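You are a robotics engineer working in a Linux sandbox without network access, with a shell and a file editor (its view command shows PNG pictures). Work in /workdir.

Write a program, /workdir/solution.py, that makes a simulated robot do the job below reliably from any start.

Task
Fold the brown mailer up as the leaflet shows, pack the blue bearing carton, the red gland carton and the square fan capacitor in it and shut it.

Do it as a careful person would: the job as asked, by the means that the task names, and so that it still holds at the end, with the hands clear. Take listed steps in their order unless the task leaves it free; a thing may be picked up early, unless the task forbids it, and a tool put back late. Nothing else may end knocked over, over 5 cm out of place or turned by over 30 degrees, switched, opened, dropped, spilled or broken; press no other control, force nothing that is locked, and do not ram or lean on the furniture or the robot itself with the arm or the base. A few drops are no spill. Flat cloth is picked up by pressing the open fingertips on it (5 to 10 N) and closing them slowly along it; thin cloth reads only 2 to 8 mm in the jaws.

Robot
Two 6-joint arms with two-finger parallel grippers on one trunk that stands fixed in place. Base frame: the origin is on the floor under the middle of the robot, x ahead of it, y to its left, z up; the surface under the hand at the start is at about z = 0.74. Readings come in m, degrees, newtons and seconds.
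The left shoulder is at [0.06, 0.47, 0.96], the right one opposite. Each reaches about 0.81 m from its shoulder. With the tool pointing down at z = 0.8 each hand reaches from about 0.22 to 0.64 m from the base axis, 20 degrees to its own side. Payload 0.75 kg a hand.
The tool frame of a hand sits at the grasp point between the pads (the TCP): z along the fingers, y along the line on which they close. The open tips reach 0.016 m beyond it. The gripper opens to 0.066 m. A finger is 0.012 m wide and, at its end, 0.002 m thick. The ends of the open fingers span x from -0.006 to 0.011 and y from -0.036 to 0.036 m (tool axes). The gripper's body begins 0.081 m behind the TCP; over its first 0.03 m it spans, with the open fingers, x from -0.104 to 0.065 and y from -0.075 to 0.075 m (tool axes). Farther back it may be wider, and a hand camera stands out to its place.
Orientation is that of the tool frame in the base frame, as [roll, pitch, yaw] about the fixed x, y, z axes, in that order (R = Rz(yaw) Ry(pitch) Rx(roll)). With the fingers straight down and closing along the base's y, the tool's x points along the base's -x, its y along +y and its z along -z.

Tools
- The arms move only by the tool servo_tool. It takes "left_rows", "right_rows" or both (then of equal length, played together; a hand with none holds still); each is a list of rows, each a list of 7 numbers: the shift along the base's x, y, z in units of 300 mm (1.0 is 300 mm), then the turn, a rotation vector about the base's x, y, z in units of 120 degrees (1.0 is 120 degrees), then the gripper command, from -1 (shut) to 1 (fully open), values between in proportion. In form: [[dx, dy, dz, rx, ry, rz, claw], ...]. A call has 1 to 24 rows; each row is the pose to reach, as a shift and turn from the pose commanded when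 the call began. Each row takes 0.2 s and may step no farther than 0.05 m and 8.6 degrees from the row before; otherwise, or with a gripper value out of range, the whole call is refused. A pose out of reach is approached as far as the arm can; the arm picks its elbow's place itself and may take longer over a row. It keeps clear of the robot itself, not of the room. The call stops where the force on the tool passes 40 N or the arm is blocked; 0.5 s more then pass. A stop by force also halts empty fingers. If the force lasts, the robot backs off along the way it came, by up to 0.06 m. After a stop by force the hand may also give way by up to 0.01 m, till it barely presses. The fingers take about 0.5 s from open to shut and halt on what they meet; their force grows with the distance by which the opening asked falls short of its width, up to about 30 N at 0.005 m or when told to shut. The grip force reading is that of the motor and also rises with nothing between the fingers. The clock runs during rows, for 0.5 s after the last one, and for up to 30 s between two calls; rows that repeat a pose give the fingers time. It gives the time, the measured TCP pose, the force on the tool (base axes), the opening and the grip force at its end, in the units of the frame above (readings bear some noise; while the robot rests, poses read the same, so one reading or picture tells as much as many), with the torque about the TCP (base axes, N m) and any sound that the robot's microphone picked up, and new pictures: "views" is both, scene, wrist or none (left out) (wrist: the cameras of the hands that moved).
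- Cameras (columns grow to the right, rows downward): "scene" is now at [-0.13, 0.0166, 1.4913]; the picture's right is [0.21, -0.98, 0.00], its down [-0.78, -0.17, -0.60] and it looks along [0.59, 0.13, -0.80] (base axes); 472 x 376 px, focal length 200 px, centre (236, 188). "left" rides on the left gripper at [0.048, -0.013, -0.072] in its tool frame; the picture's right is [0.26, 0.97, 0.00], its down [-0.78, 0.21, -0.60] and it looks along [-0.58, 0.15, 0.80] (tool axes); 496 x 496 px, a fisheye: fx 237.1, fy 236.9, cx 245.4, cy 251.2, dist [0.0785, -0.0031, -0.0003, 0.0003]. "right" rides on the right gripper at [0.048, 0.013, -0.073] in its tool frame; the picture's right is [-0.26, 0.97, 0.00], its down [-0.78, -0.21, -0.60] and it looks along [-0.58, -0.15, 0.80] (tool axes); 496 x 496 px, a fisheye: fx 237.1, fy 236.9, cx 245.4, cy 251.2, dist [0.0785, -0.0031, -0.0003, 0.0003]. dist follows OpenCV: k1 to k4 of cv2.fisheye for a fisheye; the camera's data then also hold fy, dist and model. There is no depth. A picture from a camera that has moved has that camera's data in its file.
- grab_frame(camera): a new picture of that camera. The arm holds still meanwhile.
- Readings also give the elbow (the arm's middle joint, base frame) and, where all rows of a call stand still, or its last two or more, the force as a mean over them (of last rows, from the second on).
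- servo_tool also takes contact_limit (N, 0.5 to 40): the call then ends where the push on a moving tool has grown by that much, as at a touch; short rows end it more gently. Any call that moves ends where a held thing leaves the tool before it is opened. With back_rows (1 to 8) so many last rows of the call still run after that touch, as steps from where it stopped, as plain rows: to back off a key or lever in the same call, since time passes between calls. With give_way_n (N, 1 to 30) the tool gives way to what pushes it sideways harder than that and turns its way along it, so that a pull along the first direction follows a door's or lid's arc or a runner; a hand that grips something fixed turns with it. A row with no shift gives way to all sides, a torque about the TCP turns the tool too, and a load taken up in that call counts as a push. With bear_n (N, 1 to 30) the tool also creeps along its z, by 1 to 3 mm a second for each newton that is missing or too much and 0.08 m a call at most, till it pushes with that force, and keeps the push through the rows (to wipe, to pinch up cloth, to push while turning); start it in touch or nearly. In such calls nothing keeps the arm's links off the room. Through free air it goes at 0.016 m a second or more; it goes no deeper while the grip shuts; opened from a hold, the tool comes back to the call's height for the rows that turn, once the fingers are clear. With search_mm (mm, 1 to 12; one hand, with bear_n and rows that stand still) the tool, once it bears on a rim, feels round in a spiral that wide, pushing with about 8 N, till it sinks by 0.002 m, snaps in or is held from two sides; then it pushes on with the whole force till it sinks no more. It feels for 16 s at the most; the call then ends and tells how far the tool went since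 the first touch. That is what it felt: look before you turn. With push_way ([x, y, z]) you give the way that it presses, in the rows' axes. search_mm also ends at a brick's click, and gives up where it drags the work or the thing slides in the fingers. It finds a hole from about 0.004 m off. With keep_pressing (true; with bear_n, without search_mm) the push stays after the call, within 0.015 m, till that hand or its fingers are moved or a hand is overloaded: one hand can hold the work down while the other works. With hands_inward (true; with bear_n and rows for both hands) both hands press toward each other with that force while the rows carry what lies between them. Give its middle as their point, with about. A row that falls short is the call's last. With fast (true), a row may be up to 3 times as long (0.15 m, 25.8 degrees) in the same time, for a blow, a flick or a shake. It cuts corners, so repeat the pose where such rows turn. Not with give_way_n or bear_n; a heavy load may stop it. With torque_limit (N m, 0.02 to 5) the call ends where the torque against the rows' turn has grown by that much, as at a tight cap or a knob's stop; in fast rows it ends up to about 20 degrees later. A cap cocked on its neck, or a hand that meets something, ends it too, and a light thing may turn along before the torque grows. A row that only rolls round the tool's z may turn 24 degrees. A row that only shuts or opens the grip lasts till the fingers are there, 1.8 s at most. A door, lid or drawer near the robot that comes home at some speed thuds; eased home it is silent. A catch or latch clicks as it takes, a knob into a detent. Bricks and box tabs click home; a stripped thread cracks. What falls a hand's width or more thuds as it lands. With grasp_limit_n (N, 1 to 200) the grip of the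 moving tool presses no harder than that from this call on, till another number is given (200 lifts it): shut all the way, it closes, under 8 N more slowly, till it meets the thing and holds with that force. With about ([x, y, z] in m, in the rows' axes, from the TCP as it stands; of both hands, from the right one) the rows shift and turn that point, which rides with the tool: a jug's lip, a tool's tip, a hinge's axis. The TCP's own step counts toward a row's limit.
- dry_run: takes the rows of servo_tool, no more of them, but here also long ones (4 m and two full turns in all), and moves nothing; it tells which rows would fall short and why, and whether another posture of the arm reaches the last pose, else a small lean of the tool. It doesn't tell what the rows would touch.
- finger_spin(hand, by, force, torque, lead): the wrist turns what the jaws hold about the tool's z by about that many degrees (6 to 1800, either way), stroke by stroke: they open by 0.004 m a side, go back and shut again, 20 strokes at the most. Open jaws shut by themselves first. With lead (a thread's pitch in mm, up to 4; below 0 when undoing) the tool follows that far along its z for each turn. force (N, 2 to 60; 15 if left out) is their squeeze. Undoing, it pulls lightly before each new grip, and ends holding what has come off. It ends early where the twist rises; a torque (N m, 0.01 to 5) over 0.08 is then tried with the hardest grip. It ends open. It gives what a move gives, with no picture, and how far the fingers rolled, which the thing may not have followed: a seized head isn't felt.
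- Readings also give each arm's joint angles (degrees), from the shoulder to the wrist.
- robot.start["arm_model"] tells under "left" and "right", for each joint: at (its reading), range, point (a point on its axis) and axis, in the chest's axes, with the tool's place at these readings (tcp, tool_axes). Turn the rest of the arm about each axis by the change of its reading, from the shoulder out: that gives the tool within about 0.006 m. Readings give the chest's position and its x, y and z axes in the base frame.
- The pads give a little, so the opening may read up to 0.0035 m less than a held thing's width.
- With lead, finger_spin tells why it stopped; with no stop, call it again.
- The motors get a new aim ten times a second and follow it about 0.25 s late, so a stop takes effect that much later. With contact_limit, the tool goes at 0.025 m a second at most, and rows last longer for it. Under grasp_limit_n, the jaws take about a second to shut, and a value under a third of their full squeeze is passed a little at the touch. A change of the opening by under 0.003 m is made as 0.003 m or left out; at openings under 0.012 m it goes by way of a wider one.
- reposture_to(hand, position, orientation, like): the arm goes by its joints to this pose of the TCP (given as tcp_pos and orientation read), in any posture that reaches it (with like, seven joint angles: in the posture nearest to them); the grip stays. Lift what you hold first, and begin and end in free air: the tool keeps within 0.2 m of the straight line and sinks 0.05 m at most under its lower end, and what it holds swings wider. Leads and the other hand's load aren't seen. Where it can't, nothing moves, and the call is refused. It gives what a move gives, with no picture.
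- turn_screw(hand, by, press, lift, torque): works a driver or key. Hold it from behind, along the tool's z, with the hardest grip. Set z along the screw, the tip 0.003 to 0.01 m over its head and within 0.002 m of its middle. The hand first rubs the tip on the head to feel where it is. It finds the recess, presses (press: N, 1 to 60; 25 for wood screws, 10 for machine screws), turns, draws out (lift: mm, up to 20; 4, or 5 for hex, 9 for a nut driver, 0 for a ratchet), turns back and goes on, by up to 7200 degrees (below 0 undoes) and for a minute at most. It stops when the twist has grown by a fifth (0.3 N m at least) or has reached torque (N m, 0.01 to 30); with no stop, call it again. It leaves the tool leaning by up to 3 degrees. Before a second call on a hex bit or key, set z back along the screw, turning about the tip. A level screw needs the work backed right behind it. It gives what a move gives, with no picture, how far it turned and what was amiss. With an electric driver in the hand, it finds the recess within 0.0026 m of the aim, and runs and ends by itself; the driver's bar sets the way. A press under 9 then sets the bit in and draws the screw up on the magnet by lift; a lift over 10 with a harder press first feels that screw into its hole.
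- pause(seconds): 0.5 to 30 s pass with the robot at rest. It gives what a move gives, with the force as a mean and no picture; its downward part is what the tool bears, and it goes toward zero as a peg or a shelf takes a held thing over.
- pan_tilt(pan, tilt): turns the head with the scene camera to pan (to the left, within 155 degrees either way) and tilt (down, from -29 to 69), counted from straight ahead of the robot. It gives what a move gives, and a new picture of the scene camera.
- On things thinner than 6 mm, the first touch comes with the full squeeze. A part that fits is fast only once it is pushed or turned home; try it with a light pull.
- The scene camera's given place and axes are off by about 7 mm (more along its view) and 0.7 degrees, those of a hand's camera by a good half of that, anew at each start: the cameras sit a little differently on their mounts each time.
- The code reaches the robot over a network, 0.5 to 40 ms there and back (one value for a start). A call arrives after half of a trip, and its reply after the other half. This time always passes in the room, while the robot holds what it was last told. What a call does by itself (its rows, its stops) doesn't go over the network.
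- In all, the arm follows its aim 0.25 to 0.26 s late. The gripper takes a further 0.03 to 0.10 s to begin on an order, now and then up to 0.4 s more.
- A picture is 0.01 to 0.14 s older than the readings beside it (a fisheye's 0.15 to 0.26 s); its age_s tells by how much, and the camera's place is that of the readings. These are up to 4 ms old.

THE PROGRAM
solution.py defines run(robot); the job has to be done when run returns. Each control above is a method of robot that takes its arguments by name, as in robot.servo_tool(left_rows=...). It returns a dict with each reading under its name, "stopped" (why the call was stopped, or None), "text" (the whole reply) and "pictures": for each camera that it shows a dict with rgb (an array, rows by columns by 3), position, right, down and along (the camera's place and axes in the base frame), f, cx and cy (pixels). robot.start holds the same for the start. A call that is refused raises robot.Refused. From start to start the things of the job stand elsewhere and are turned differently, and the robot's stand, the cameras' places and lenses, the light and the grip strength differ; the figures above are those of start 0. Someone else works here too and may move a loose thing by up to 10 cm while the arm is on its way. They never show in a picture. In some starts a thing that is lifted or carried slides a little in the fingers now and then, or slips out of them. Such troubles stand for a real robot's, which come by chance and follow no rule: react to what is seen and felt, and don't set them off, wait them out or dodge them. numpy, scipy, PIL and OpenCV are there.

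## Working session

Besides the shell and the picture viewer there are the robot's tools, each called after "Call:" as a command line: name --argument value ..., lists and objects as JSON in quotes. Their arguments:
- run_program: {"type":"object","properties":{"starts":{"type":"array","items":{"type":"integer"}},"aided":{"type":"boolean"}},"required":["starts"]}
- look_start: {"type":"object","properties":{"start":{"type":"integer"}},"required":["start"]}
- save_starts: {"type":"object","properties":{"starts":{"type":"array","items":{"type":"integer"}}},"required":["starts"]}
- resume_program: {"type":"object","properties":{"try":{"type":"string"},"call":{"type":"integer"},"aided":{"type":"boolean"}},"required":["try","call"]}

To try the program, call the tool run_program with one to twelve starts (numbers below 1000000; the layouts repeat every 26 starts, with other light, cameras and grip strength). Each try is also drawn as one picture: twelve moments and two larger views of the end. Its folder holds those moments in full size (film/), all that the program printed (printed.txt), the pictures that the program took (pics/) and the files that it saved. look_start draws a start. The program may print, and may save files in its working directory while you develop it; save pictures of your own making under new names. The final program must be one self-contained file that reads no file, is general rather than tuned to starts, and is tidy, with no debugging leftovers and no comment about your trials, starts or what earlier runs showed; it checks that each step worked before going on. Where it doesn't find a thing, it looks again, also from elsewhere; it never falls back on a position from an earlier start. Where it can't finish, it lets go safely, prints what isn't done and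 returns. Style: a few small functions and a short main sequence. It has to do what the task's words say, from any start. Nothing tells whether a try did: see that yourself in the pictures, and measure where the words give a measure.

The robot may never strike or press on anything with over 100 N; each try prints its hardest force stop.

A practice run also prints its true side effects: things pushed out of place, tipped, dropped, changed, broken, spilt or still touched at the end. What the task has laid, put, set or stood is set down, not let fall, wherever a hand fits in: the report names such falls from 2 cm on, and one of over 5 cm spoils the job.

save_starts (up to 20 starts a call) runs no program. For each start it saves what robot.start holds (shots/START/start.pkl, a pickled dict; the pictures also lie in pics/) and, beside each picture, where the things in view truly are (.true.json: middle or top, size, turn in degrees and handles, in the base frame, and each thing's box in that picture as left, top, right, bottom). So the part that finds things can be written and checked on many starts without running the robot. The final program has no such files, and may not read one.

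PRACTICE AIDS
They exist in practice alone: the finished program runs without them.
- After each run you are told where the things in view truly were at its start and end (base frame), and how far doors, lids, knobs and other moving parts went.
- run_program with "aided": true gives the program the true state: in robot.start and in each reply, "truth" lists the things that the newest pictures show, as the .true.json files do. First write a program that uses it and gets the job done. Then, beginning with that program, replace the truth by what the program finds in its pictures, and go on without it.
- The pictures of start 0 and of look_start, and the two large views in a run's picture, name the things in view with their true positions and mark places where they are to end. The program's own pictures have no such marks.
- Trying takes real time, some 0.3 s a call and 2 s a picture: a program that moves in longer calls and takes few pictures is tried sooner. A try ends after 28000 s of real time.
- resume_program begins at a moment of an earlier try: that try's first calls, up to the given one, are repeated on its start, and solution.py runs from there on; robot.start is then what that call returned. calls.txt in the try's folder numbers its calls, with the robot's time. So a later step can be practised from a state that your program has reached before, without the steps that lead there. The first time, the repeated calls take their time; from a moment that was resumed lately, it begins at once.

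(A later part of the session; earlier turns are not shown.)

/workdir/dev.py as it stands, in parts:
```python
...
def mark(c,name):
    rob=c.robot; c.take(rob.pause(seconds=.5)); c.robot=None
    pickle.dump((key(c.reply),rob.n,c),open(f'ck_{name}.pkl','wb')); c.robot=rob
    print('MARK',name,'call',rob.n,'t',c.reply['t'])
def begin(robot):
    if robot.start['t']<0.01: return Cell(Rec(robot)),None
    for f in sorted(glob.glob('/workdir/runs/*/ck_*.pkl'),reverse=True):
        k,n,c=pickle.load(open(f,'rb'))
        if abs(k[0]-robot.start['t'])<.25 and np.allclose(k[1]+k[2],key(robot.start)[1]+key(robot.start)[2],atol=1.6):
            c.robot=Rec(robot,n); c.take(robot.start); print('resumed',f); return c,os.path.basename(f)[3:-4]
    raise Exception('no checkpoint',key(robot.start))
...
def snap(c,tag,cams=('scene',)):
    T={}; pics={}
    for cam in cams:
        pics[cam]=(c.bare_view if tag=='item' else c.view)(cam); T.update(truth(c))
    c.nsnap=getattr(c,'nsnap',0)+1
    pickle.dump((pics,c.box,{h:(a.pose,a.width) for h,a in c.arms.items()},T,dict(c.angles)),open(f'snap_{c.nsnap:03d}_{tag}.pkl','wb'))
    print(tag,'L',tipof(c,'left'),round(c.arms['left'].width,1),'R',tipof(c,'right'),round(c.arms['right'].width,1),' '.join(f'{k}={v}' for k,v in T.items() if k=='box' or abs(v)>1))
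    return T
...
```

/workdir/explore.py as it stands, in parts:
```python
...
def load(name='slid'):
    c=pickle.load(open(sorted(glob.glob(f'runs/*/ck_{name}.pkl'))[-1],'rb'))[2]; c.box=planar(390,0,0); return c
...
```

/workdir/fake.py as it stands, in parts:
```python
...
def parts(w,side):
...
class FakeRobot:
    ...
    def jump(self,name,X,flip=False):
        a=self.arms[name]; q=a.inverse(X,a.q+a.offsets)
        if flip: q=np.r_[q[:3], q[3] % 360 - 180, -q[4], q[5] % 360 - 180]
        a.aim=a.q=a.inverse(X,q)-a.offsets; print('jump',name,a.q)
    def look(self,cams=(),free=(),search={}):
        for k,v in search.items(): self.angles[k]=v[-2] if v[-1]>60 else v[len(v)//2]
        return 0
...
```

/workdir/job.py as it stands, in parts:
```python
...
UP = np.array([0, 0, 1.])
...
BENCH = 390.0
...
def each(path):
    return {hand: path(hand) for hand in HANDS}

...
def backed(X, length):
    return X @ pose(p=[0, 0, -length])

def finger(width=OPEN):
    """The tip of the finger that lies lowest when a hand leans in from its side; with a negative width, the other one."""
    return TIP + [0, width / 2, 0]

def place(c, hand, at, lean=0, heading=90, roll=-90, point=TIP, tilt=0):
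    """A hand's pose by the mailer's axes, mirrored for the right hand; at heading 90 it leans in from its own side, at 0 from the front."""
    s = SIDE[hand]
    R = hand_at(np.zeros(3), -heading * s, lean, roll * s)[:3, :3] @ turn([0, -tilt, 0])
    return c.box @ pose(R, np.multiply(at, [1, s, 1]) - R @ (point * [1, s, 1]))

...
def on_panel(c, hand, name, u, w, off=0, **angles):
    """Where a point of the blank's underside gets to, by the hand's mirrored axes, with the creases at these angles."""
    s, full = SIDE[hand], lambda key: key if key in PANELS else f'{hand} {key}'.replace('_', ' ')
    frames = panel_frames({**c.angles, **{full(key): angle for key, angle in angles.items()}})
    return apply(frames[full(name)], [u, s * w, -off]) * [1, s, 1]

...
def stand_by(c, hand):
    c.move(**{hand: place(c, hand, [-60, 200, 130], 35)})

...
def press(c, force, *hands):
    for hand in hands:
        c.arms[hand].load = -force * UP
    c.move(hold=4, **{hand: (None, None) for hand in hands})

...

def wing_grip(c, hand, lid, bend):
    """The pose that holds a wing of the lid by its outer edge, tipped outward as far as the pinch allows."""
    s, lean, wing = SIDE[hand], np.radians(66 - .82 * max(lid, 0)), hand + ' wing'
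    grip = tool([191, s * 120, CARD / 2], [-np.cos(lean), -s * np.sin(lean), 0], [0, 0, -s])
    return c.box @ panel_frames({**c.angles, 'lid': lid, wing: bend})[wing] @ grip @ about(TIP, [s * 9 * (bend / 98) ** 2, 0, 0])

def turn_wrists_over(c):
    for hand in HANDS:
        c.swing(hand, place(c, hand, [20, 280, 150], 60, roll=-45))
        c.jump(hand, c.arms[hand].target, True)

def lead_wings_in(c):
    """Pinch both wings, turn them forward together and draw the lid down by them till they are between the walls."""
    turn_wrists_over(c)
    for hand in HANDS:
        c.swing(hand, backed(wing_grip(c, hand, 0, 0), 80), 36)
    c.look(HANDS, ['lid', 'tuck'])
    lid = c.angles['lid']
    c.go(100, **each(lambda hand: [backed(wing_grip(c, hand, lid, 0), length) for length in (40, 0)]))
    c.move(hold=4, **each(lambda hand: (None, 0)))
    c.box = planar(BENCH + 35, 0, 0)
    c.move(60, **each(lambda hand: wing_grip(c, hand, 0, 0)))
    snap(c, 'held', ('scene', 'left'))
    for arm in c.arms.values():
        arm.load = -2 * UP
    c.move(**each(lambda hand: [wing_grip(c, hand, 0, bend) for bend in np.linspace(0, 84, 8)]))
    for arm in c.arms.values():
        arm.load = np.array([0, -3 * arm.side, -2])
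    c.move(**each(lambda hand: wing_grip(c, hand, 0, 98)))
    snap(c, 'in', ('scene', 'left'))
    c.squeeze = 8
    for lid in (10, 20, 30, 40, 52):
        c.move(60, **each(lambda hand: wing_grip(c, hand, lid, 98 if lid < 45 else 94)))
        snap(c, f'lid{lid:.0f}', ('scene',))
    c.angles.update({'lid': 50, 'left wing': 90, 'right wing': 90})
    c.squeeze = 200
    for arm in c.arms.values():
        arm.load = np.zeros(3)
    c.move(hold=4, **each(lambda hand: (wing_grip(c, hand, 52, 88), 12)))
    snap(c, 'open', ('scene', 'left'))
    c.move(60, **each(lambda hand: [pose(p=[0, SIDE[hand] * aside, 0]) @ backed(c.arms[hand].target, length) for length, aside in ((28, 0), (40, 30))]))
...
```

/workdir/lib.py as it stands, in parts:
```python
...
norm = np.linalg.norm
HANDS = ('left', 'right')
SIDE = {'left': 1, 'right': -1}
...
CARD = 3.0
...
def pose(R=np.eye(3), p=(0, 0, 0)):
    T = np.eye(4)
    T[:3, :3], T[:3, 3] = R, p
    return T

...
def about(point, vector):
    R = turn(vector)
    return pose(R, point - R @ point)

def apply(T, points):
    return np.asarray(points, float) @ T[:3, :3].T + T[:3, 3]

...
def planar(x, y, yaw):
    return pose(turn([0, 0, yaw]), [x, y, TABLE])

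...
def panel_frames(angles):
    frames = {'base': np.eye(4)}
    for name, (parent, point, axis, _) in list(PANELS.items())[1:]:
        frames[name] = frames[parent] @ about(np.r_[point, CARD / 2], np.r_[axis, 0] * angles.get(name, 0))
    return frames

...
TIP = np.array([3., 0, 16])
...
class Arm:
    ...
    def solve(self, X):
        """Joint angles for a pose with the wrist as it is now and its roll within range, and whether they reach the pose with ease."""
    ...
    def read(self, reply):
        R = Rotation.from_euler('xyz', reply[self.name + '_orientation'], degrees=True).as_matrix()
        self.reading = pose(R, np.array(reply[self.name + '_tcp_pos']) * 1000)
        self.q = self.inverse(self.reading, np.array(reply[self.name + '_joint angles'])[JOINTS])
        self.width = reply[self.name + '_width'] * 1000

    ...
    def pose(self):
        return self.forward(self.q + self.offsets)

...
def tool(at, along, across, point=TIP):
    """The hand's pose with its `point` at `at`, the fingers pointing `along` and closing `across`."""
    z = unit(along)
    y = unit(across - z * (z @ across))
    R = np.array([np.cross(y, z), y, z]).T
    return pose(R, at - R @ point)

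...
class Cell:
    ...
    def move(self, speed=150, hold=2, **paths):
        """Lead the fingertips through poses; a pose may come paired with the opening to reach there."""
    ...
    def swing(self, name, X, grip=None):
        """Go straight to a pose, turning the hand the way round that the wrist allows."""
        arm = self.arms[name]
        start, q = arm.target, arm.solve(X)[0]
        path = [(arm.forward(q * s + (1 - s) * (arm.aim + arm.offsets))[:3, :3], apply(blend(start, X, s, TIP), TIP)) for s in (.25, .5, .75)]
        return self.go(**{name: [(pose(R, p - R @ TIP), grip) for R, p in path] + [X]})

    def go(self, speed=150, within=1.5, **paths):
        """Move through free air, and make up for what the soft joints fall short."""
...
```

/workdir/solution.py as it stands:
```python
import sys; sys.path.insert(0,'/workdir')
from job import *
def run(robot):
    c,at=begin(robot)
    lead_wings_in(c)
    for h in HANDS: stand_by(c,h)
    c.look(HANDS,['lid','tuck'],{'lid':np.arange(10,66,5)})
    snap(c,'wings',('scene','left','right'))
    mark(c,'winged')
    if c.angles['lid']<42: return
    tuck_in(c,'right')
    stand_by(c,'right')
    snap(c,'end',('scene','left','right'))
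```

```bash
cd /workdir && sed -i 's/np.radians(66 - .82 \* max(lid, 0))/np.radians(72 - .9 * max(lid, 0))/' job.py && python3 fake.py tucked | grep -v jump
```

```text
  lead_wings_in:509 {'hands': 15}
  lead_wings_in:513 {'hands': 15}
  lead_wings_in:513 {'hands': 16}
  lead_wings_in:513 {'hands': 18}
  lead_wings_in:513 {'hands': 20}
  lead_wings_in:513 {'l plate wrist': 15, 'r plate wrist': 15}
MARK winged 33
```

Call:
resume_program --try "038_start25" --call 718 --aided true

```text
start 25: the program ran to its end; ended at 975 s after 56 calls; force stops 0; side effects: none; picture: runs/039_start25/film.png
truly, at the start (base frame, m): brown mailer middle [0.243, 0.058, 0.741], turned -94.0 degrees; blue bearing carton middle [0.4, 0.296, 0.748], turned 110.0 degrees; brown mailer inside top [0.247, 0.058, 0.743], turned -94.0 degrees; red gland carton middle [0.571, 0.367, 0.749], turned 108.0 degrees; square fan capacitor middle [0.488, -0.165, 0.748], turned -101.0 degrees; brown mailer right back ear middle [0.321, -0.068, 0.741], turned to 0.0 degrees (shut 90.0, open 0.0); brown mailer right outer wall middle [0.234, -0.072, 0.741], turned to -0.0 degrees (shut 90.0, open 0.0); brown mailer right wall top middle [0.231, -0.107, 0.741], turned to 0.0 degrees (shut 90.0, open 0.0); brown mailer back wall middle [0.331, 0.052, 0.741], turned to -0.0 degrees (shut 90.0, open 0.0); brown mailer right inner wall middle [0.229, -0.141, 0.741], turned to 0.0 degrees (shut 90.0, open 0.0); brown mailer right lid wing middle [0.409, -0.064, 0.741], turned to 0.0 degrees (shut 90.0, open 0.0); brown mailer right front ear middle [0.148, -0.056, 0.741], turned to -0.0 degrees (shut 90.0, open 0.0); brown mailer left inner wall middle [0.256, 0.257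, 0.741], turned to 0.0 degrees (shut 90.0, open 0.0); brown mailer lid middle [0.417, 0.046, 0.741], turned to -0.0 degrees (shut 90.0, open 0.0); brown mailer front wall middle [0.155, 0.064, 0.741], turned to -0.0 degrees (shut 90.0, open 0.0); brown mailer left wall top middle [0.254, 0.222, 0.741], turned to 0.0 degrees (shut 90.0, open 0.0)
truly, at the end (base frame, m): brown mailer middle [0.42, -0.001, 0.741], turned -89.0 degrees; blue bearing carton middle [0.405, -0.035, 0.751], turned -89.0 degrees; brown mailer inside top [0.424, -0.001, 0.743], turned -89.0 degrees; red gland carton middle [0.404, 0.033, 0.752], turned -179.0 degrees; square fan capacitor middle [0.447, 0.002, 0.751], turned 96.0 degrees; brown mailer right lid wing middle [0.44, -0.101, 0.85], turned to 56.0 degrees (shut 90.0, open 0.0); brown mailer left lid wing middle [0.434, 0.091, 0.849], turned to 78.6 degrees (shut 90.0, open 0.0); brown mailer left wall top middle [0.418, 0.094, 0.805], turned to 79.9 degrees (shut 90.0, open 0.0); brown mailer right wall top middle [0.422, -0.096, 0.804], turned to 94.2 degrees (shut 90.0, open 0.0); brown mailer right outer wall middle [0.422, -0.099, 0.773], turned to 89.6 degrees (shut 90.0, open 0.0); brown mailer left outer wall middle [0.418, 0.098, 0.773], turned to 89.6 degrees (shut 90.0, open 0.0); brown mailer left inner wall middle [0.418, 0.09, 0.775], turned to 99.3 degrees (shut 90.0, open 0.0); brown mailer right inner wall middle [0.422, -0.092, 0.773], turned to 85.2 degrees (shut 90.0, open 0.0); brown mailer tuck flap middle [0.412, -0.001, 0.916], turned to 53.6 degrees (shut 90.0, open 0.0); brown mailer lid middle [0.457, 0.0, 0.856], turned to 18.5 degrees (shut 90.0, open 0.0); brown mailer front wall middle [0.363,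 -0.002, 0.773], turned to 89.5 degrees (shut 90.0, open 0.0)
truly, parts that move: brown mailer right back ear turns from 90 (shut) to 0 (open) degrees: 0 at the start, 0 to 89.5 on the way, 89.5 at the end; brown mailer right outer wall turns from 90 (shut) to 0 (open) degrees: -0 at the start, -0 to 89.6 on the way, 89.6 at the end; brown mailer right wall top turns from 90 (shut) to 0 (open) degrees: 0 at the start, 0 to 94.4 on the way, 94.2 at the end; brown mailer back wall turns from 90 (shut) to 0 (open) degrees: -0 at the start, -0 to 91.2 on the way, 91.1 at the end; brown mailer right inner wall turns from 90 (shut) to 0 (open) degrees: 0 at the start, 0 to 85.2 on the way, 85.2 at the end; brown mailer right lid wing turns from 90 (shut) to 0 (open) degrees: 0 at the start, -17.2 to 98.5 on the way, 56 at the end; brown mailer right front ear turns from 90 (shut) to 0 (open) degrees: -0 at the start, -0 to 89.5 on the way, 89.5 at the end; brown mailer left inner wall turns from 90 (shut) to 0 (open) degrees: 0 at the start, 0 to 99.4 on the way, 99.3 at the end
resumed /workdir/runs/038_start25/ck_tucked.pkl
look l r n 281 moved 24.9 [380.3  -4.9   2.6] err [ 3.3  0.1 -0.4] Linner=90/99.4 Rinner=90/85.1 Ltop=90/79.9 Rtop=90/94.3 Rwing=0/-4.3
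held L [ 59.8 120.5 136.7] 2.0 R [  57.2 -119.3  136.2] 2.0 box=([0.423, 0.0, 0.741], 0.0, 0) Rwing=-1.2 Ltop=79.9 Rtop=94.2 RbackE=89.5 LbackE=89.5 Router=89.6 Louter=89.6 Linner=99.3 Rinner=85.1 lid=-1.3
in L [ 26.4  83.7 136.3] 2.6 R [ 26.7 -85.1 135.6] 2.3 box=([0.426, -0.002, 0.742], 1.0, 0) Rwing=93.5 Lwing=94.6 Rtop=94.2 Ltop=79.9 tuck=62.8 Linner=99.3 Rinner=85.2 Router=89.6 Louter=89.6 RbackE=89.5 LbackE=89.5
lid10 L [ 12.7  81.5 128.5] 4.0 R [ 13.4 -81.9 128. ] 3.6 box=([0.426, -0.002, 0.741], 1.0, 0) Rwing=98.0 Lwing=96.9 Ltop=79.9 Rtop=94.2 tuck=62.8 lid=8.8 Linner=99.3 Rinner=85.2 Router=89.6 Louter=89.6 LfrontE=89.5
lid20 L [  2.7  80.2 120.4] 4.0 R [  2.4 -82.5 120.5] 4.0 box=([0.424, -0.003, 0.741], 1.0, 0) Rwing=97.8 Lwing=97.6 Ltop=79.9 Rtop=94.2 Linner=99.3 tuck=62.8 Rinner=85.2 Louter=89.6 Router=89.6 lid=16.9 LfrontE=89.5 LbackE=89.5
lid30 L [ -7.7  81.2 110.5] 4.0 R [ -6.6 -81.9 110.7] 4.0 box=([0.422, -0.002, 0.741], 1.0, 0) Rwing=98.1 Lwing=96.1 Ltop=79.9 Rtop=94.2 Linner=99.3 LfrontE=89.5 Rinner=85.2 Louter=89.6 Router=89.6 tuck=62.8 lid=25.3 LbackE=89.5
lid40 L [-15.5  80.7  98.6] 4.3 R [-12.9 -81.   99.1] 4.0 box=([0.422, -0.002, 0.741], 1.0, 0) Rwing=98.5 Lwing=96.6 Ltop=79.9 Rtop=94.2 LfrontE=89.5 Linner=99.3 Rinner=85.2 Louter=89.6 Router=89.6 tuck=62.8 LbackE=89.5
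lid52 L [-21.6  82.1  83.2] 4.3 R [-18.3 -82.7  84.6] 4.0 box=([0.421, -0.002, 0.741], 1.0, 0) Rwing=95.5 Lwing=93.5 Ltop=79.9 Rtop=94.2 LfrontE=89.5 Linner=99.3 Louter=89.6 Rinner=85.2 Router=89.6 LbackE=89.5 tuck=54.2
open L [-18.9  89.9  83.5] 11.9 R [-16.7 -90.2  82.9] 11.9 box=([0.42, -0.001, 0.741], 1.0, 0) Rtop=94.2 Ltop=79.9 Lwing=78.6 Rwing=56.0 LfrontE=89.5 Linner=99.3 Rinner=85.2 Router=89.6 Louter=89.6 LbackE=89.5 front=89.5
look l r n 390 moved 1.9 [424.    0.    0.6] err [ 4.   1.  -0.4] Linner=90/99.3 Rinner=90/85.2 Ltop=90/79.9 Rtop=90/94.2 lid=22/18.5 tuck=79/53.6 Lwing=90/78.6 Rwing=90/56.0
wings L [-57.5 198.2 134. ] 11.9 R [ -60.4 -198.   131.6] 11.9 box=([0.42, -0.001, 0.741], 1.0, 0) Rwing=56.0 Lwing=78.6 Ltop=79.9 Rtop=94.2 Router=89.6 Louter=89.6 Linner=99.3 Rinner=85.2 tuck=53.6 lid=18.5 front=89.5
MARK winged call 774 t 974.9
```

```bash
cd /workdir && ls runs/039_start25/; python3 show.py 039 "[77,78,79,80,81]" 4 400 ""; python3 - <<'EOF'
import pickle,glob
for f in sorted(glob.glob('/workdir/runs/039_start25/snap*')):
    T=pickle.load(open(f,'rb'))[3]; print(f[-16:],{k:T.get(k) for k in ('lid','tuck','Lwing','Rwing','back')})
EOF
```

```text
calls.txt
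ck_winged.pkl
film
film.png
pics
printed.txt
snap_073_held.pkl
snap_074_in.pkl
snap_075_lid10.pkl
snap_076_lid20.pkl
snap_077_lid30.pkl
snap_078_lid40.pkl
snap_079_lid52.pkl
snap_080_open.pkl
snap_081_wings.pkl
solution.py
nap_073_held.pkl {'lid': -1.3, 'tuck': None, 'Lwing': 0.4, 'Rwing': -1.2, 'back': None}
/snap_074_in.pkl {'lid': 0.6, 'tuck': 62.8, 'Lwing': 94.6, 'Rwing': 93.5, 'back': None}
ap_075_lid10.pkl {'lid': 8.8, 'tuck': 62.8, 'Lwing': 96.9, 'Rwing': 98.0, 'back': None}
ap_076_lid20.pkl {'lid': 16.9, 'tuck': 62.8, 'Lwing': 97.6, 'Rwing': 97.8, 'back': None}
ap_077_lid30.pkl {'lid': 25.3, 'tuck': 62.8, 'Lwing': 96.1, 'Rwing': 98.1, 'back': None}
ap_078_lid40.pkl {'lid': None, 'tuck': 62.8, 'Lwing': 96.6, 'Rwing': 98.5, 'back': None}
ap_079_lid52.pkl {'lid': None, 'tuck': 54.2, 'Lwing': 93.5, 'Rwing': 95.5, 'back': None}
nap_080_open.pkl {'lid': None, 'tuck': None, 'Lwing': 78.6, 'Rwing': 56.0, 'back': None}
ap_081_wings.pkl {'lid': 18.5, 'tuck': 53.6, 'Lwing': 78.6, 'Rwing': 56.0, 'back': None}
```

View /workdir/v/a.png

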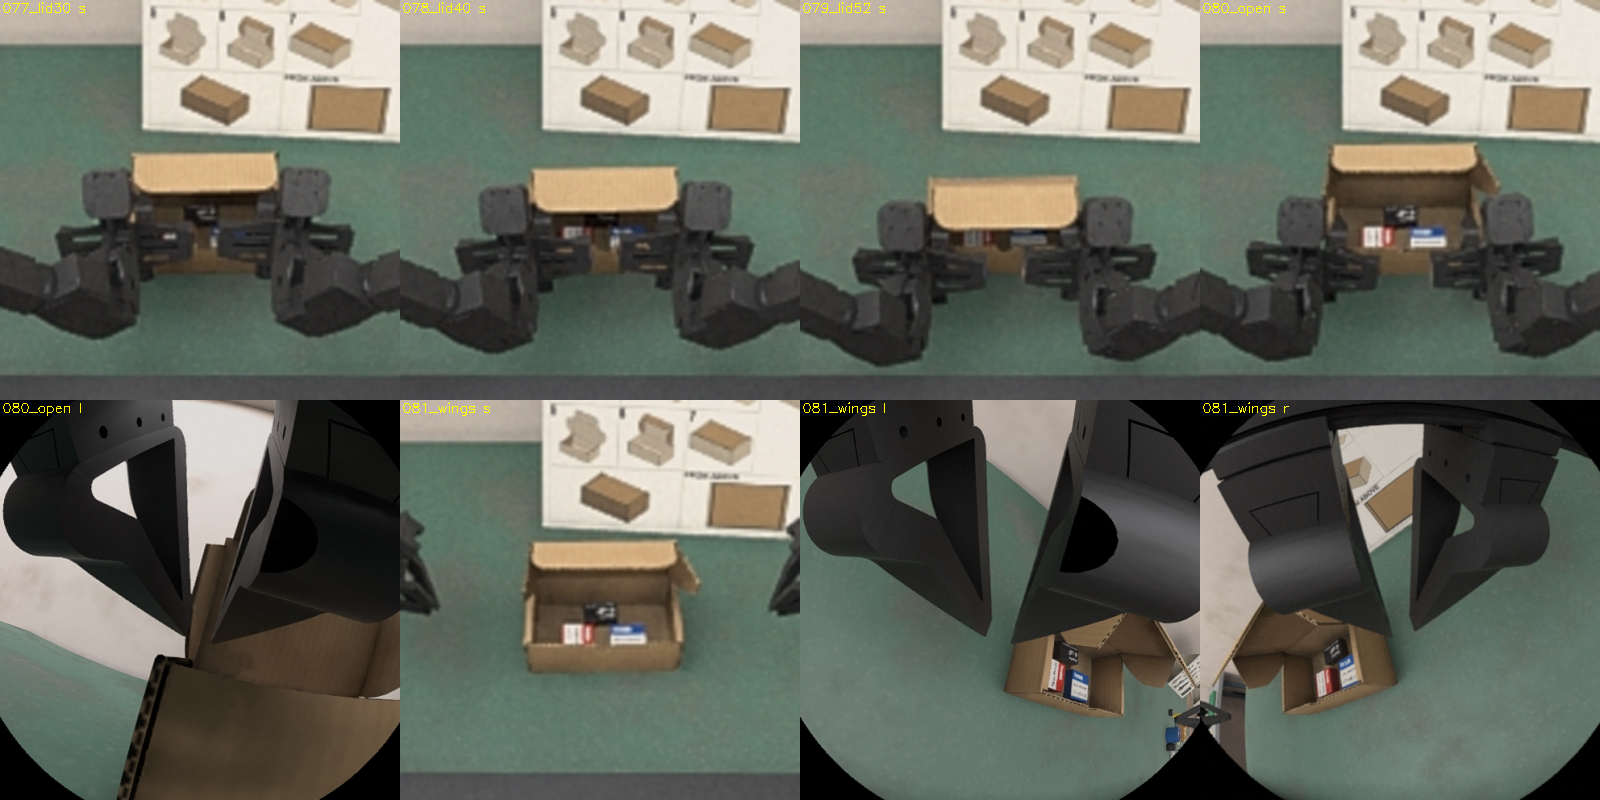

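```bash
cd /workdir
python3 - <<'EOF'
s=open('job.py').read()
a=s.index('def wing_grip')
new='''def wing_grip(c, hand, lid, bend):
    """The pose that holds a wing of the lid by its outer edge, tipped outward as far as the pinch allows."""
    s, lean, wing = SIDE[hand], np.radians(72 - .9 * max(lid, 0)), hand + ' wing'
    grip = tool([198, s * 131, CARD / 2], [-np.cos(lean), -s * np.sin(lean), 0], [0, 0, -s], TIP - [0, 0, 12])
    return c.box @ panel_frames({**c.angles, 'lid': lid, wing: bend})[wing] @ grip @ about(TIP, [s * 9 * (bend / 98) ** 2, 0, 0])

def turn_wrist_over(c, hand):
    c.swing(hand, place(c, hand, [0, 280, 150], 60, roll=-45))
    c.jump(hand, c.arms[hand].target, True)

def lead_wings_in(c):
    """Pinch both wings, turn them forward together and draw the lid down by them till they are between the walls."""
    for hand in HANDS:
        turn_wrist_over(c, hand)
        c.swing(hand, backed(wing_grip(c, hand, 0, 0), 80), 36)
    c.look(HANDS, ['lid', 'tuck'])
    c.go(100, **each(lambda hand: [backed(wing_grip(c, hand, c.angles['lid'], 0), length) for length in (40, 0)]))
    c.move(hold=4, **each(lambda hand: (None, 0)))
    c.box = planar(BENCH + 35, 0, 0)
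    c.move(60, **each(lambda hand: wing_grip(c, hand, 0, 0)))
    snap(c, 'held', ('scene', 'left'))
    for arm in c.arms.values():
        arm.load = -2 * UP
    c.move(**each(lambda hand: [wing_grip(c, hand, 0, bend) for bend in np.linspace(0, 84, 8)]))
    for arm in c.arms.values():
        arm.load = np.array([0, -3 * arm.side, -2])
    c.move(**each(lambda hand: wing_grip(c, hand, 0, 99)))
    c.squeeze = 8
    c.move(60, **each(lambda hand: [wing_grip(c, hand, lid, bend) for lid, bend in ((10, 99), (20, 99), (30, 98), (40, 96), (50, 93))]))
    snap(c, 'down', ('scene', 'left'))
    c.squeeze = 200
    for arm in c.arms.values():
        arm.load = -1 * UP
    c.move(**each(lambda hand: wing_grip(c, hand, 50, 90)))
    c.angles.update({'lid': 50, 'tuck': 55, 'left wing': 89, 'right wing': 89})

def leave_wing(c, hand):
    c.arms[hand].load = np.zeros(3)
    c.move(hold=4, **{hand: (None, 12)})
    c.move(60, **{hand: [pose(p=[0, SIDE[hand] * aside, aside / 3]) @ backed(c.arms[hand].target, length) for length, aside in ((28, 0), (40, 30))]})
    c.move(**{hand: place(c, hand, [-40, 200, 130], 66, 30, 0)})
    turn_wrist_over(c, hand)

def corner_grip(c, hand, lid, bend, gap=0):
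    """One fingertip on the lid and the other on the tuck flap, either side of their crease."""
    back, front = (on_panel(c, hand, name, 229.5 + r, 45, gap, lid=lid, tuck=bend) for name, r in (('lid', -28), ('tuck', 28)))
    width, lean = norm(back - front), np.degrees(np.arctan2(back[2] - front[2], back[0] - front[0]))
    return place(c, hand, (back + front) / 2, lean, 0, 90, tilt=TILT), width

TILT = 0

def cage_lid(c, hand):
    """Set the open fingers astride the lid's front crease, so that the lid can't spring up."""
    X, width = corner_grip(c, hand, c.angles['lid'], c.angles['tuck'])
    c.swing(hand, backed(X, 50), width + 3)
    c.go(**{hand: backed(X, 10)})
    c.move(30, **{hand: corner_grip(c, hand, c.angles['lid'] + 2, c.angles['tuck'])})
    snap(c, 'corner', ('scene', hand))

def tuck_in(c, hand):
    """Squeeze the tuck flap under the lid, lower it behind the front wall and press the lid home."""
    for lid, bend in ((55, 62), (56, 80), (56, 100), (56, 120), (62, 120), (68, 116), (72, 112)):
        c.move(40, **{hand: corner_grip(c, hand, lid, bend)})
        snap(c, f'lid{lid}_{bend}', ('scene',))
    on_lid = lambda lid, lean, width: (place(c, hand, on_panel(c, hand, 'lid', 201, 45, lid=lid), lean, 0, 90, finger(-width)), width)
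    c.move(40, **{hand: [on_lid(75, 25, 45), on_lid(82, 15, 62), on_lid(91, 8, 62)]})
    press(c, 10, hand)
    snap(c, 'pressed', ('scene', hand))
    press(c, 0, hand)
    c.move(**{hand: backed(c.arms[hand].target, 70)})
    c.angles.update({'lid': 88, 'tuck': 90})
'''
open('job.py','w').write(s[:a]+new)
EOF
cat > solution.py <<'EOF'
import sys; sys.path.insert(0,'/workdir')
from job import *
def run(robot):
    c,at=begin(robot)
    lead_wings_in(c)
    leave_wing(c,'right')
    snap(c,'one',('scene','left'))
    cage_lid(c,'right')
    leave_wing(c,'left')
    stand_by(c,'left')
    snap(c,'caged',('scene','left','right'))
    mark(c,'caged')
    tuck_in(c,'right')
    stand_by(c,'right')
    snap(c,'end',('scene','left','right'))
    mark(c,'shut')
EOF
python3 fake.py tucked -v
```

```text
jump left [   0.3   12.1  131.3 -106.5  -63.9   84.3]
jump right [   1.7   12.6  130.8 -110.7  -66.9   87. ]
  lead_wings_in:498 {'l finger/left wing': 6, 'r finger/right wing': 6}
  lead_wings_in:500 {'l finger/left wing': 6, 'r finger/right wing': 6}
  lead_wings_in:504 {'l finger/left wing': 6, 'r finger/right wing': 6}
  lead_wings_in:507 {'hands': 11}
  lead_wings_in:509 {'hands': 11, 'l plate wrist': 12, 'r plate wrist': 12}
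  lead_wings_in:514 {'l plate wrist': 15, 'r plate wrist': 15}
  leave_wing:519 {'r plate wrist': 15, 'r finger/tuck': 0}
  leave_wing:520 {'r plate wrist': 13, 'r finger/tuck': 1}
jump right [  1.5  20.7 116.7  67.   67.4 -86.8]
  cage_lid:535 {'r IK': 2, 'r dq': 23}
  cage_lid:536 {'r IK': 41, 'r lim1': 0}
  cage_lid:537 {'r IK': 51, 'r lim1': 0}
  leave_wing:519 {'l plate wrist': 15, 'l finger/tuck': 0}
  leave_wing:520 {'l plate wrist': 13, 'l finger/tuck': 1}
jump left [  0.2  21.  115.6  70.4  69.9 -89. ]
MARK caged 39
  tuck_in:543 {'r IK': 58, 'r lim1': 0}
  tuck_in:543 {'r IK': 70, 'r lim1': 0}
  tuck_in:543 {'r IK': 106, 'r lim1': 0}
  tuck_in:543 {'r IK': 145, 'r lim1': 0}
  tuck_in:543 {'r IK': 177, 'r lim1': 0}
  tuck_in:543 {'r IK': 202, 'r lim1': 0}
  tuck_in:543 {'r IK': 216, 'r lim1': 0}
  tuck_in:546 {'r IK': 145, 'r lim1': 0}
  press:58 {'r lim1': 0}
  press:58 {'r lim1': 0}
  tuck_in:550 {'r IK': 30, 'r dq': 15, 'r lim2': 1}
MARK shut 64
```

```bash
cd /workdir && cat > t16.py <<'EOF'
import pickle,glob,job
from job import *
c=pickle.load(open('runs/036_start25/ck_red.pkl','rb'))[2]
c.box=planar(425,0,0)
arm=c.arms['right']
for T in (-25,-15,0,15,25):
    job.TILT=T
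    print('tilt',T)
    for lid,b in ((50,55),(56,80),(56,120),(72,112)):
        X,w=corner_grip(c,'right',lid,b); q,ok=arm.solve(X); print('  ',lid,b,round(w),q,ok,X[:3,2].round(2)*100,X[:3,0].round(2)*100)
EOF
python3 t16.py
```

```text
tilt -25
   50 55 51 [ 53.6  63.3  17.3  -5.  119.  -40.6] False [-21. -42. -88.] [ 10. -91.  41.]
   56 80 45 [ 58.6  64.1  23.3 -17.6 109.8 -33.7] False [  8. -42. -90.] [ -4. -91.  42.]
   56 120 31 [ 63.4  57.4  42.  -32.2  94.  -19.5] True [ 38. -42. -82.] [-18. -91.  38.]
   72 112 34 [ 67.5  55.4  54.9 -41.9  85.4  -4.5] True [ 55. -42. -72.] [-25. -91.  34.]
tilt -15
   50 55 51 [ 51.5  62.9  20.9   0.9 114.3 -40.2] False [-23. -26. -94.] [  6. -97.  25.]
   56 80 45 [ 56.9  54.7  40.5 -12.3  94.8 -32.5] True [  8. -26. -96.] [ -2. -97.  26.]
   56 120 31 [ 62.2  47.   59.9 -29.6  77.5 -16.8] True [ 41. -26. -88.] [-11. -97.  23.]
   72 112 34 [ 66.8  46.5  70.2 -42.6  70.2  -0.6] True [ 58. -26. -77.] [-16. -97.  21.]
tilt 0
   50 55 51 [ 47.9  54.   38.5  10.   96.6 -41.8] True [-23.   0. -97.] [  -0. -100.    0.]
   56 80 45 [ 53.6  41.3  64.2  -4.3  71.6 -35.1] True [   9.    0. -100.] [  -0. -100.   -0.]
   56 120 31 [ 59.6  36.   78.9 -26.5  54.9 -17. ] True [ 42.   0. -91.] [  -0. -100.   -0.]
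   72 112 34 [ 64.7  36.7  88.  -46.8  48.3   4.7] True [ 60.   0. -80.] [  -0. -100.   -0.]
tilt 15
   50 55 51 [ 44.   42.1  62.1  20.7  75.7 -49.4] True [-23.  26. -94.] [ -6. -97. -25.]
   56 80 45 [ 49.7  33.   80.6   7.5  52.  -44.9] True [  8.  26. -96.] [  2. -97. -26.]
   56 120 31 [ 55.7  28.7  93.3 -20.7  32.9 -22.7] True [ 41.  26. -88.] [ 11. -97. -23.]
   72 112 34 [ 61.   30.2 101.7 -58.4  26.8  14.5] True [ 58.  26. -77.] [ 16. -97. -21.]
tilt 25
   50 55 51 [ 41.3  37.3  73.3  30.3  65.  -57.7] True [-21.  42. -88.] [-10. -91. -41.]
   56 80 45 [ 46.7  29.6  89.3  20.6  41.2 -57.6] True [  8.  42. -90.] [  4. -91. -42.]
   56 120 31 [ 52.4  25.9 100.8  -8.2  18.8 -36.3] True [ 38.  42. -82.] [ 18. -91. -38.]
   72 112 34 [ 57.6  27.8 108.8 -83.6  13.7  37.3] True [ 55.  42. -72.] [ 25. -91. -34.]
```

```bash
cd /workdir && sed -i 's/, tilt=TILT), width/, tilt=12), width/; /^TILT = 0$/,+1d' job.py && sed -i 's/lean, 0, 90, finger(-width)), width)/lean, 0, 90, finger(-width), 12), width)/; s/c.swing(hand, backed(X, 50), width + 3)/c.swing(hand, raised(X, 45), width + 3)/; s/c.go(\*\*{hand: backed(X, 10)})/c.go(**{hand: raised(X, 10)})/' job.py && python3 fake.py tucked -v | tail -22
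```

```text
  lead_wings_in:504 {'l finger/left wing': 6, 'r finger/right wing': 6}
  lead_wings_in:507 {'hands': 11}
  lead_wings_in:509 {'hands': 11, 'l plate wrist': 12, 'r plate wrist': 12}
  lead_wings_in:514 {'l plate wrist': 15, 'r plate wrist': 15}
  leave_wing:519 {'r plate wrist': 15, 'r finger/tuck': 0}
  leave_wing:520 {'r plate wrist': 13, 'r finger/tuck': 1}
jump right [  1.5  20.7 116.7  67.   67.4 -86.8]
  leave_wing:519 {'l plate wrist': 15, 'l finger/tuck': 0}
  leave_wing:520 {'l plate wrist': 13, 'l finger/tuck': 1}
jump left [  0.2  21.  115.6  70.4  69.9 -89. ]
MARK caged 37
  tuck_in:541 {'r finger/tuck': 3}
  tuck_in:541 {'r finger/tuck': 0, 'r finger/lid': 8}
  tuck_in:541 {'r finger/lid': 4, 'r finger/tuck': 0}
  tuck_in:541 {'r finger/lid': 0, 'r finger/tuck': 0}
  tuck_in:541 {'r finger/lid': 0, 'r finger/tuck': 0}
  tuck_in:541 {'r finger/lid': 0, 'r finger/tuck': 0}
  tuck_in:544 {'r finger/lid': 0, 'r finger/tuck': 0, 'r fish/lid': 8}
  press:58 {'r finger/tuck': 0, 'r fish/lid': 8}
  press:58 {'r finger/tuck': 0, 'r fish/lid': 8}
  tuck_in:548 {'r finger/tuck': 0}
MARK shut 46
```

```bash
cd /workdir && sed -i 's/s \* 9 \* (bend \/ 98)/s * 10 * (bend \/ 98)/; s/wing_grip(c, hand, 0, 99)/wing_grip(c, hand, 0, 98)/; s/((10, 99), (20, 99), (30, 98)/((10, 98), (20, 98), (30, 98)/' job.py && python3 fake.py tucked | grep -v jump
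```

```text
  lead_wings_in:507 {'hands': 18}
  lead_wings_in:509 {'hands': 18, 'l plate wrist': 12, 'r plate wrist': 12}
  lead_wings_in:514 {'l plate wrist': 15, 'r plate wrist': 15}
  leave_wing:519 {'r plate wrist': 15}
  leave_wing:520 {'r plate wrist': 13}
  leave_wing:519 {'l plate wrist': 15}
  leave_wing:520 {'l plate wrist': 13}
MARK caged 38
MARK shut 47
```

Call:
resume_program --try "038_start25" --call 718 --aided true

```text
start 25: the program ran to its end; ended at 1010 s after 83 calls; force stops 1, the hardest at 40 N; side effects: none; picture: runs/040_start25/film.png
truly, at the start (base frame, m): brown mailer middle [0.243, 0.058, 0.741], turned -94.0 degrees; blue bearing carton middle [0.4, 0.296, 0.748], turned 110.0 degrees; brown mailer inside top [0.247, 0.058, 0.743], turned -94.0 degrees; red gland carton middle [0.571, 0.367, 0.749], turned 108.0 degrees; square fan capacitor middle [0.488, -0.165, 0.748], turned -101.0 degrees; brown mailer right back ear middle [0.321, -0.068, 0.741], turned to 0.0 degrees (shut 90.0, open 0.0); brown mailer right outer wall middle [0.234, -0.072, 0.741], turned to -0.0 degrees (shut 90.0, open 0.0); brown mailer right wall top middle [0.231, -0.107, 0.741], turned to 0.0 degrees (shut 90.0, open 0.0); brown mailer back wall middle [0.331, 0.052, 0.741], turned to -0.0 degrees (shut 90.0, open 0.0); brown mailer right inner wall middle [0.229, -0.141, 0.741], turned to 0.0 degrees (shut 90.0, open 0.0); brown mailer right lid wing middle [0.409, -0.064, 0.741], turned to 0.0 degrees (shut 90.0, open 0.0); brown mailer right front ear middle [0.148, -0.056, 0.741], turned to -0.0 degrees (shut 90.0, open 0.0); brown mailer left inner wall middle [0.256, 0.257, 0.741], turned to 0.0 degrees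 (shut 90.0, open 0.0); brown mailer lid middle [0.417, 0.046, 0.741], turned to -0.0 degrees (shut 90.0, open 0.0); brown mailer front wall middle [0.155, 0.064, 0.741], turned to -0.0 degrees (shut 90.0, open 0.0); brown mailer left wall top middle [0.254, 0.222, 0.741], turned to 0.0 degrees (shut 90.0, open 0.0)
truly, at the end (base frame, m): brown mailer middle [0.36, -0.046, 0.741], turned -121.0 degrees; blue bearing carton middle [0.315, -0.059, 0.751], turned -121.0 degrees; brown mailer inside top [0.364, -0.048, 0.743], turned -121.0 degrees; red gland carton middle [0.353, 0.005, 0.752], turned 146.0 degrees; square fan capacitor middle [0.369, -0.044, 0.751], turned 64.0 degrees; brown mailer right lid wing middle [0.324, -0.131, 0.847], turned to 78.8 degrees (shut 90.0, open 0.0); brown mailer right wall top middle [0.311, -0.127, 0.804], turned to 93.1 degrees (shut 90.0, open 0.0); brown mailer right outer wall middle [0.309, -0.13, 0.773], turned to 89.6 degrees (shut 90.0, open 0.0); brown mailer lid middle [0.389, -0.064, 0.855], turned to 21.7 degrees (shut 90.0, open 0.0); brown mailer right inner wall middle [0.313, -0.124, 0.773], turned to 86.3 degrees (shut 90.0, open 0.0); brown mailer tuck flap middle [0.348, -0.039, 0.913], turned to 51.9 degrees (shut 90.0, open 0.0); brown mailer back wall middle [0.408, -0.075, 0.773], turned to 91.1 degrees (shut 90.0, open 0.0); brown mailer left lid wing middle [0.418, 0.025, 0.847], turned to 80.8 degrees (shut 90.0, open 0.0); brown mailer left wall top middle [0.41, 0.035, 0.805], turned to 80.0 degrees (shut 90.0, open 0.0); brown mailer left outer wall middle [0.412, 0.038, 0.773], turned to 89.6 degrees (shut 90.0, open 0.0); brown mailer left inner wall middle [0.408, 0.032, 0.775], turned to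 99.2 degrees (shut 90.0, open 0.0)
truly, parts that move: brown mailer right back ear turns from 90 (shut) to 0 (open) degrees: 0 at the start, 0 to 89.5 on the way, 89.5 at the end; brown mailer right outer wall turns from 90 (shut) to 0 (open) degrees: -0 at the start, -0 to 89.6 on the way, 89.6 at the end; brown mailer right wall top turns from 90 (shut) to 0 (open) degrees: 0 at the start, 0 to 94.3 on the way, 93.1 at the end; brown mailer back wall turns from 90 (shut) to 0 (open) degrees: -0 at the start, -0 to 91.2 on the way, 91.1 at the end; brown mailer right inner wall turns from 90 (shut) to 0 (open) degrees: 0 at the start, 0 to 86.3 on the way, 86.3 at the end; brown mailer right lid wing turns from 90 (shut) to 0 (open) degrees: 0 at the start, -4.3 to 93.4 on the way, 78.8 at the end; brown mailer right front ear turns from 90 (shut) to 0 (open) degrees: -0 at the start, -0 to 89.5 on the way, 89.5 at the end; brown mailer left inner wall turns from 90 (shut) to 0 (open) degrees: 0 at the start, 0 to 99.4 on the way, 99.2 at the end
1.2 Rwing=86.5
corner L [-42.5  49.3 101.3] 2.0 R [-26.5 -46.3 131.5] 50.2 box=([0.376, -0.038, 0.747], -19.0, 5) lid=35.9 Lwing=95.2 Ltop=79.8 LfrontE=89.5 Linner=99.4 tuck=51.5 Louter=89.6 LbackE=89.5 Rwing=87.0 back=91.2 front=89.5 Rtop=93.1
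caged L [-48.4 207.9 135.6] 11.9 R [-30.7 -45.7 129.3] 50.5 box=([0.354, -0.038, 0.742], -17.0, 0) lid=31.5 tuck=51.5 Lwing=86.3 Rwing=85.1 back=91.2 Ltop=79.8 Rtop=93.1 Linner=99.4 front=89.6 Rinner=86.2 Louter=89.6
MARK caged call 776 t 987.3
lid55_62 L [-47.9 207.6 136. ] 11.9 R [-31.8 -46.6 119.2] 50.2 box=([0.354, -0.038, 0.741], -17.0, 0) lid=37.8 tuck=51.5 back=91.2 Lwing=87.5 Rwing=87.3 Ltop=79.8 Rtop=93.1 front=89.6 Linner=99.4 Rinner=86.2 Louter=89.6
lid56_80 L [-47.3 207.2 136.2] 11.9 R [-29.4 -46.5 114.3] 43.6 box=([0.354, -0.038, 0.741], -17.0, 0) lid=39.6 tuck=51.5 back=91.2 Lwing=87.7 Rwing=87.6 Ltop=79.8 Rtop=93.1 front=89.6 Linner=99.4 Rinner=86.2 Louter=89.6
lid56_100 L [-47.  207.1 136.3] 11.9 R [-25.6 -46.  110.8] 37.0 box=([0.354, -0.038, 0.741], -17.0, 0) lid=38.4 tuck=51.5 back=91.2 Lwing=87.5 Rwing=87.4 Ltop=79.8 Rtop=93.1 Linner=99.4 front=89.6 Rinner=86.2 Louter=89.6
lid56_120 L [-46.9 207.  136.4] 11.9 R [-21.3 -45.  109.2] 30.4 box=([0.354, -0.038, 0.741], -17.0, 0) lid=40.4 tuck=51.5 back=91.2 Lwing=87.7 Rwing=87.6 Ltop=79.8 Rtop=93.1 Linner=99.4 front=89.6 Rinner=86.2 Louter=89.6
lid62_120 L [-46.7 206.9 136.4] 11.9 R [-25.2 -44.2 102.3] 30.0 box=([0.354, -0.038, 0.741], -17.0, 0) lid=48.7 back=91.2 tuck=51.5 Lwing=88.1 Rwing=88.1 Ltop=79.8 Rtop=93.1 front=89.6 Linner=99.4 Rinner=86.3 Louter=89.6
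lid68_116 L [-46.8 207.  136.4] 11.9 R [-27.5 -42.7  95.6] 32.3 box=([0.354, -0.038, 0.741], -17.0, 0) lid=56.5 back=91.2 tuck=51.5 Lwing=88.3 Rwing=88.3 Ltop=79.9 Rtop=93.1 front=89.6 Linner=99.4 Rinner=86.3 Louter=89.6
lid72_112 L [-46.7 206.9 136.4] 11.9 R [-29.4 -42.1  92.4] 32.0 box=([0.354, -0.038, 0.741], -17.0, 0) lid=62.1 back=91.2 Lwing=88.4 tuck=51.5 Rwing=88.4 Ltop=79.9 Rtop=93.1 front=89.6 Linner=99.4 Rinner=86.3 Louter=89.6
pressed L [-46.5 206.8 136.4] 11.9 R [ 10.9 -45.2  77.4] 60.4 box=([0.354, -0.039, 0.741], -16.0, 0) lid=46.9 back=91.2 Lwing=88.0 Ltop=79.9 Linner=99.4 Rwing=88.0 Louter=89.6 Rtop=93.1 tuck=51.9 Rinner=86.3 front=89.6
end L [-46.4 206.6 136.3] 11.9 R [ -59.7 -199.3  133.2] 61.7 box=([0.36, -0.046, 0.741], -31.0, 0) Rwing=78.8 Rtop=93.1 Router=89.6 lid=21.7 Rinner=86.3 tuck=51.9 back=91.1 Lwing=80.8 Ltop=80.0 Louter=89.6 Linner=99.2
MARK shut call 801 t 1010.2
```

```bash
cd /workdir && head -8 runs/040_start25/printed.txt | cut -c1-300; python3 show.py 040 "[73,74,75,76]" 4 400 ""
```

```text
resumed /workdir/runs/038_start25/ck_tucked.pkl
look l r n 300 moved 25.1 [380.4  -5.2   2.6] err [ 3.4 -0.2 -0.4] Linner=90/99.4 Rinner=90/85.1 Ltop=90/79.9 Rtop=90/94.3 Rwing=0/-4.3
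held L [ 59.4 122.2 139. ] 2.0 R [  59.5 -117.7  138.6] 2.0 box=([0.423, -0.001, 0.742], 0.0, 0) Rtop=94.1 Ltop=79.9 RbackE=89.5 LbackE=89.5 Router=89.6 Louter=89.6 Rinner=85.2 Linner=99.3
down L [-18.6  84.   80.3] 4.0 R [-20.8 -81.4  78.9] 4.6 box=([0.424, 0.0, 0.741], -1.0, 0) Rwing=93.4 Lwing=95.0 Rtop=94.1 Ltop=79.9 RfrontE=89.5 LfrontE=89.5 Rinner=85.2 Router=89.6 Linner=99.3 Louter=89.6 RbackE=89.5 LbackE=89.5 tuck=52.9
   !! 941.3 ['stopped in row 4 (right hand): the force on the tool passed its limit at 40 N (the readings are from after the stop); the commanded pose is now the me']
   !! 944.1 ['stopped in row 8 (right hand): the held thing left the tool; the commanded pose is now the measured one']
one L [-41.6  49.2 102.9] 2.0 R [  -1.7 -277.5  154.5] 12.5 box=([0.384, -0.044, 0.75], -15.0, 7) Lwing=91.4 Ltop=79.8 LfrontE=89.5 Linner=99.4 Louter=89.6 LbackE=89.5 tuck=51.5 lid=34.0 front=89.5 back=91.2 Rwing=86.5
corner L [-42.5  49.3 101.3] 2.0 R [-26.5 -46.3 131.5] 50.2 box=([0.376, -0.038, 0.747], -19.0, 5) lid=35.9 Lwing=95.2 Ltop=79.8 LfrontE=89.5 Linner=99.4 tuck=51.5 Louter=89.6 LbackE=89.5 Rwing=87.0 back=91.2 front=89.5 Rtop=93.1
```

View /workdir/v/a.png

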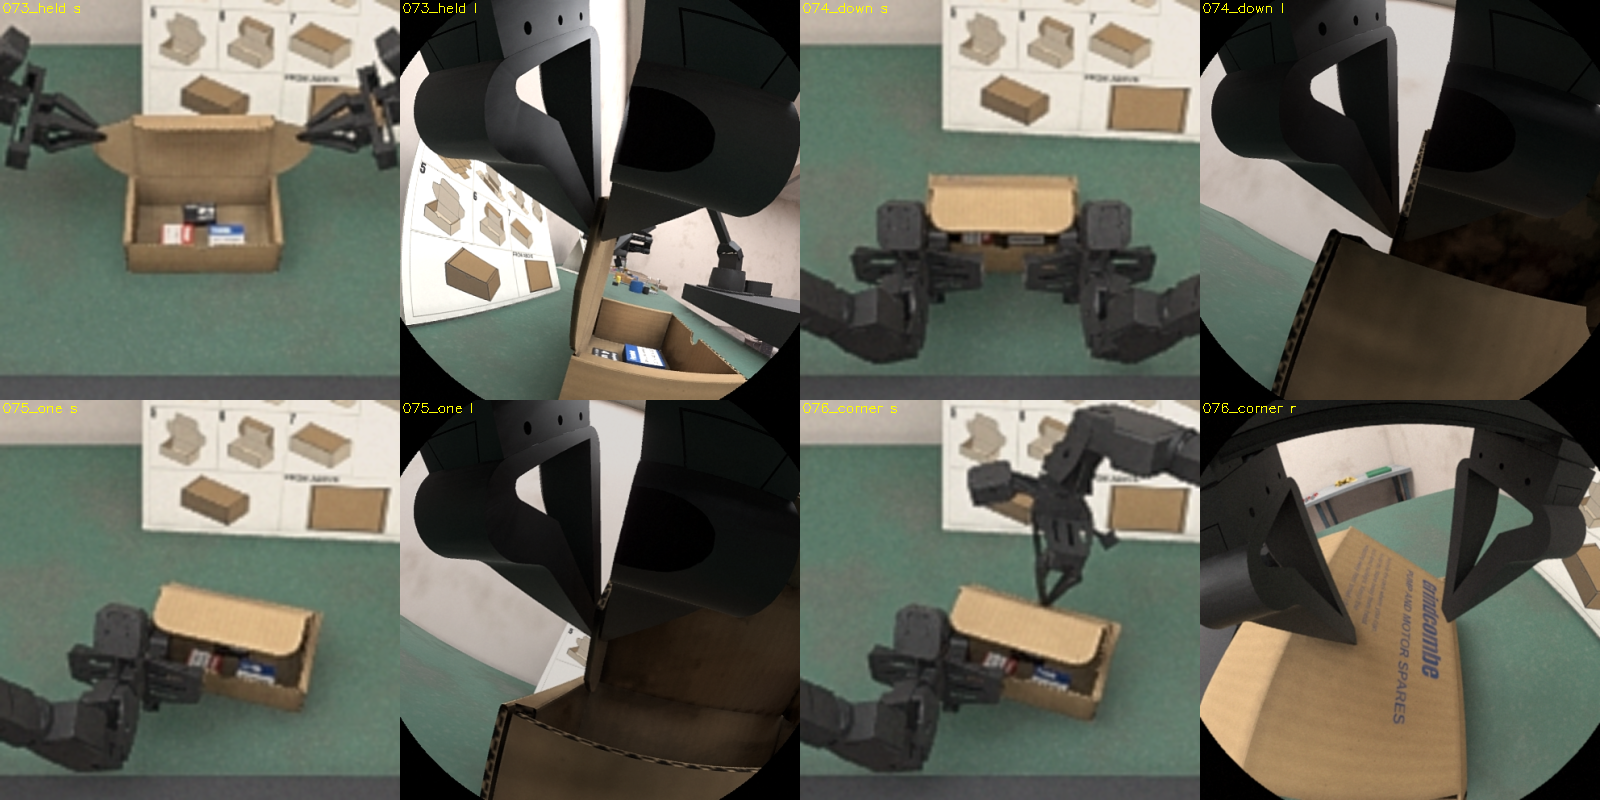

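```bash
cd /workdir && sed -n 738,756p runs/040_start25/calls.txt | cut -c1-260; python3 - <<'EOF'
import pickle
from job import *
c=pickle.load(open('runs/038_start25/ck_tucked.pkl','rb'))[2]
c.box=planar(425,0,0)
for lid,b in ((40,96),(50,93),(50,90)):
    X=inv(c.box)@wing_grip(c,'left',lid,b); print(lid,b,apply(X,TIP),X[:3,2]*100,X[:3,1]*100)
    import fake
    for k,P in fake.parts(4,1).items():
        Q=apply(X,P); print('   ',k,Q.min(0),Q.max(0))
EOF
```

```text
738 925.8 s grab_frame
739 930.6 s servo_tool
740 932.1 s servo_tool
741 935.0 s servo_tool
742 935.0 s grab_frame
743 935.1 s grab_frame
744 936.2 s servo_tool
745 937.8 s servo_tool
746 940.1 s servo_tool
747 941.3 s servo_tool
748 944.1 s servo_tool
749 947.5 s servo_tool
750 948.6 s servo_tool
751 949.7 s servo_tool
752 953.9 s reposture_to
753 953.9 s grab_frame
754 954.0 s grab_frame
755 957.7 s servo_tool
756 958.9 s servo_tool
40 96 [-14.2  83.1  94.8] [ 96.3 -10.5 -24.6] [  8.1  99.1 -10.8]
    finger [-108.3   59.6   83.4] [-12.6 124.7 148.6]
    rail [-141.9   14.8   82.3] [-82.4 174.4 171.9]
    fish [-136.9   56.1   54.8] [-103.6   97.2   98.8]
    d405 [-145.4   76.5  159.3] [-88.8 130.6 246.1]
    wrist [-262.4   63.1   88.1] [-116.3  142.1  197.2]
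50 93 [-18.8  85.   79.9] [ 96.3 -13.3 -23.3] [11.8 99.  -7.7]
    finger [-113.7   64.5   68.3] [-17.2 127.8 131.8]
    rail [-148.9   20.2   68.4] [-84.8 177.9 153.3]
    fish [-141.7   62.8   38.5] [-107.6  103.    81.3]
    d405 [-151.7   79.9  143.9] [-94.2 132.2 229.3]
    wrist [-267.5   69.5   72.4] [-120.3  149.2  178.4]
50 90 [-18.9  87.   79.9] [ 96.  -14.7 -23.9] [14.2 98.9 -3.5]
    finger [-114.1   68.5   69.9] [-17.1 129.6 131.1]
    rail [-150.4   24.7   72. ] [-82.6 179.6 150.8]
    fish [-142.2   68.9   39.2] [-107.2  107.8   80.6]
    d405 [-151.7   81.4  145.4] [-93.3 130.9 229.4]
    wrist [-267.5   74.8   74.3] [-119.1  152.8  178.6]
```

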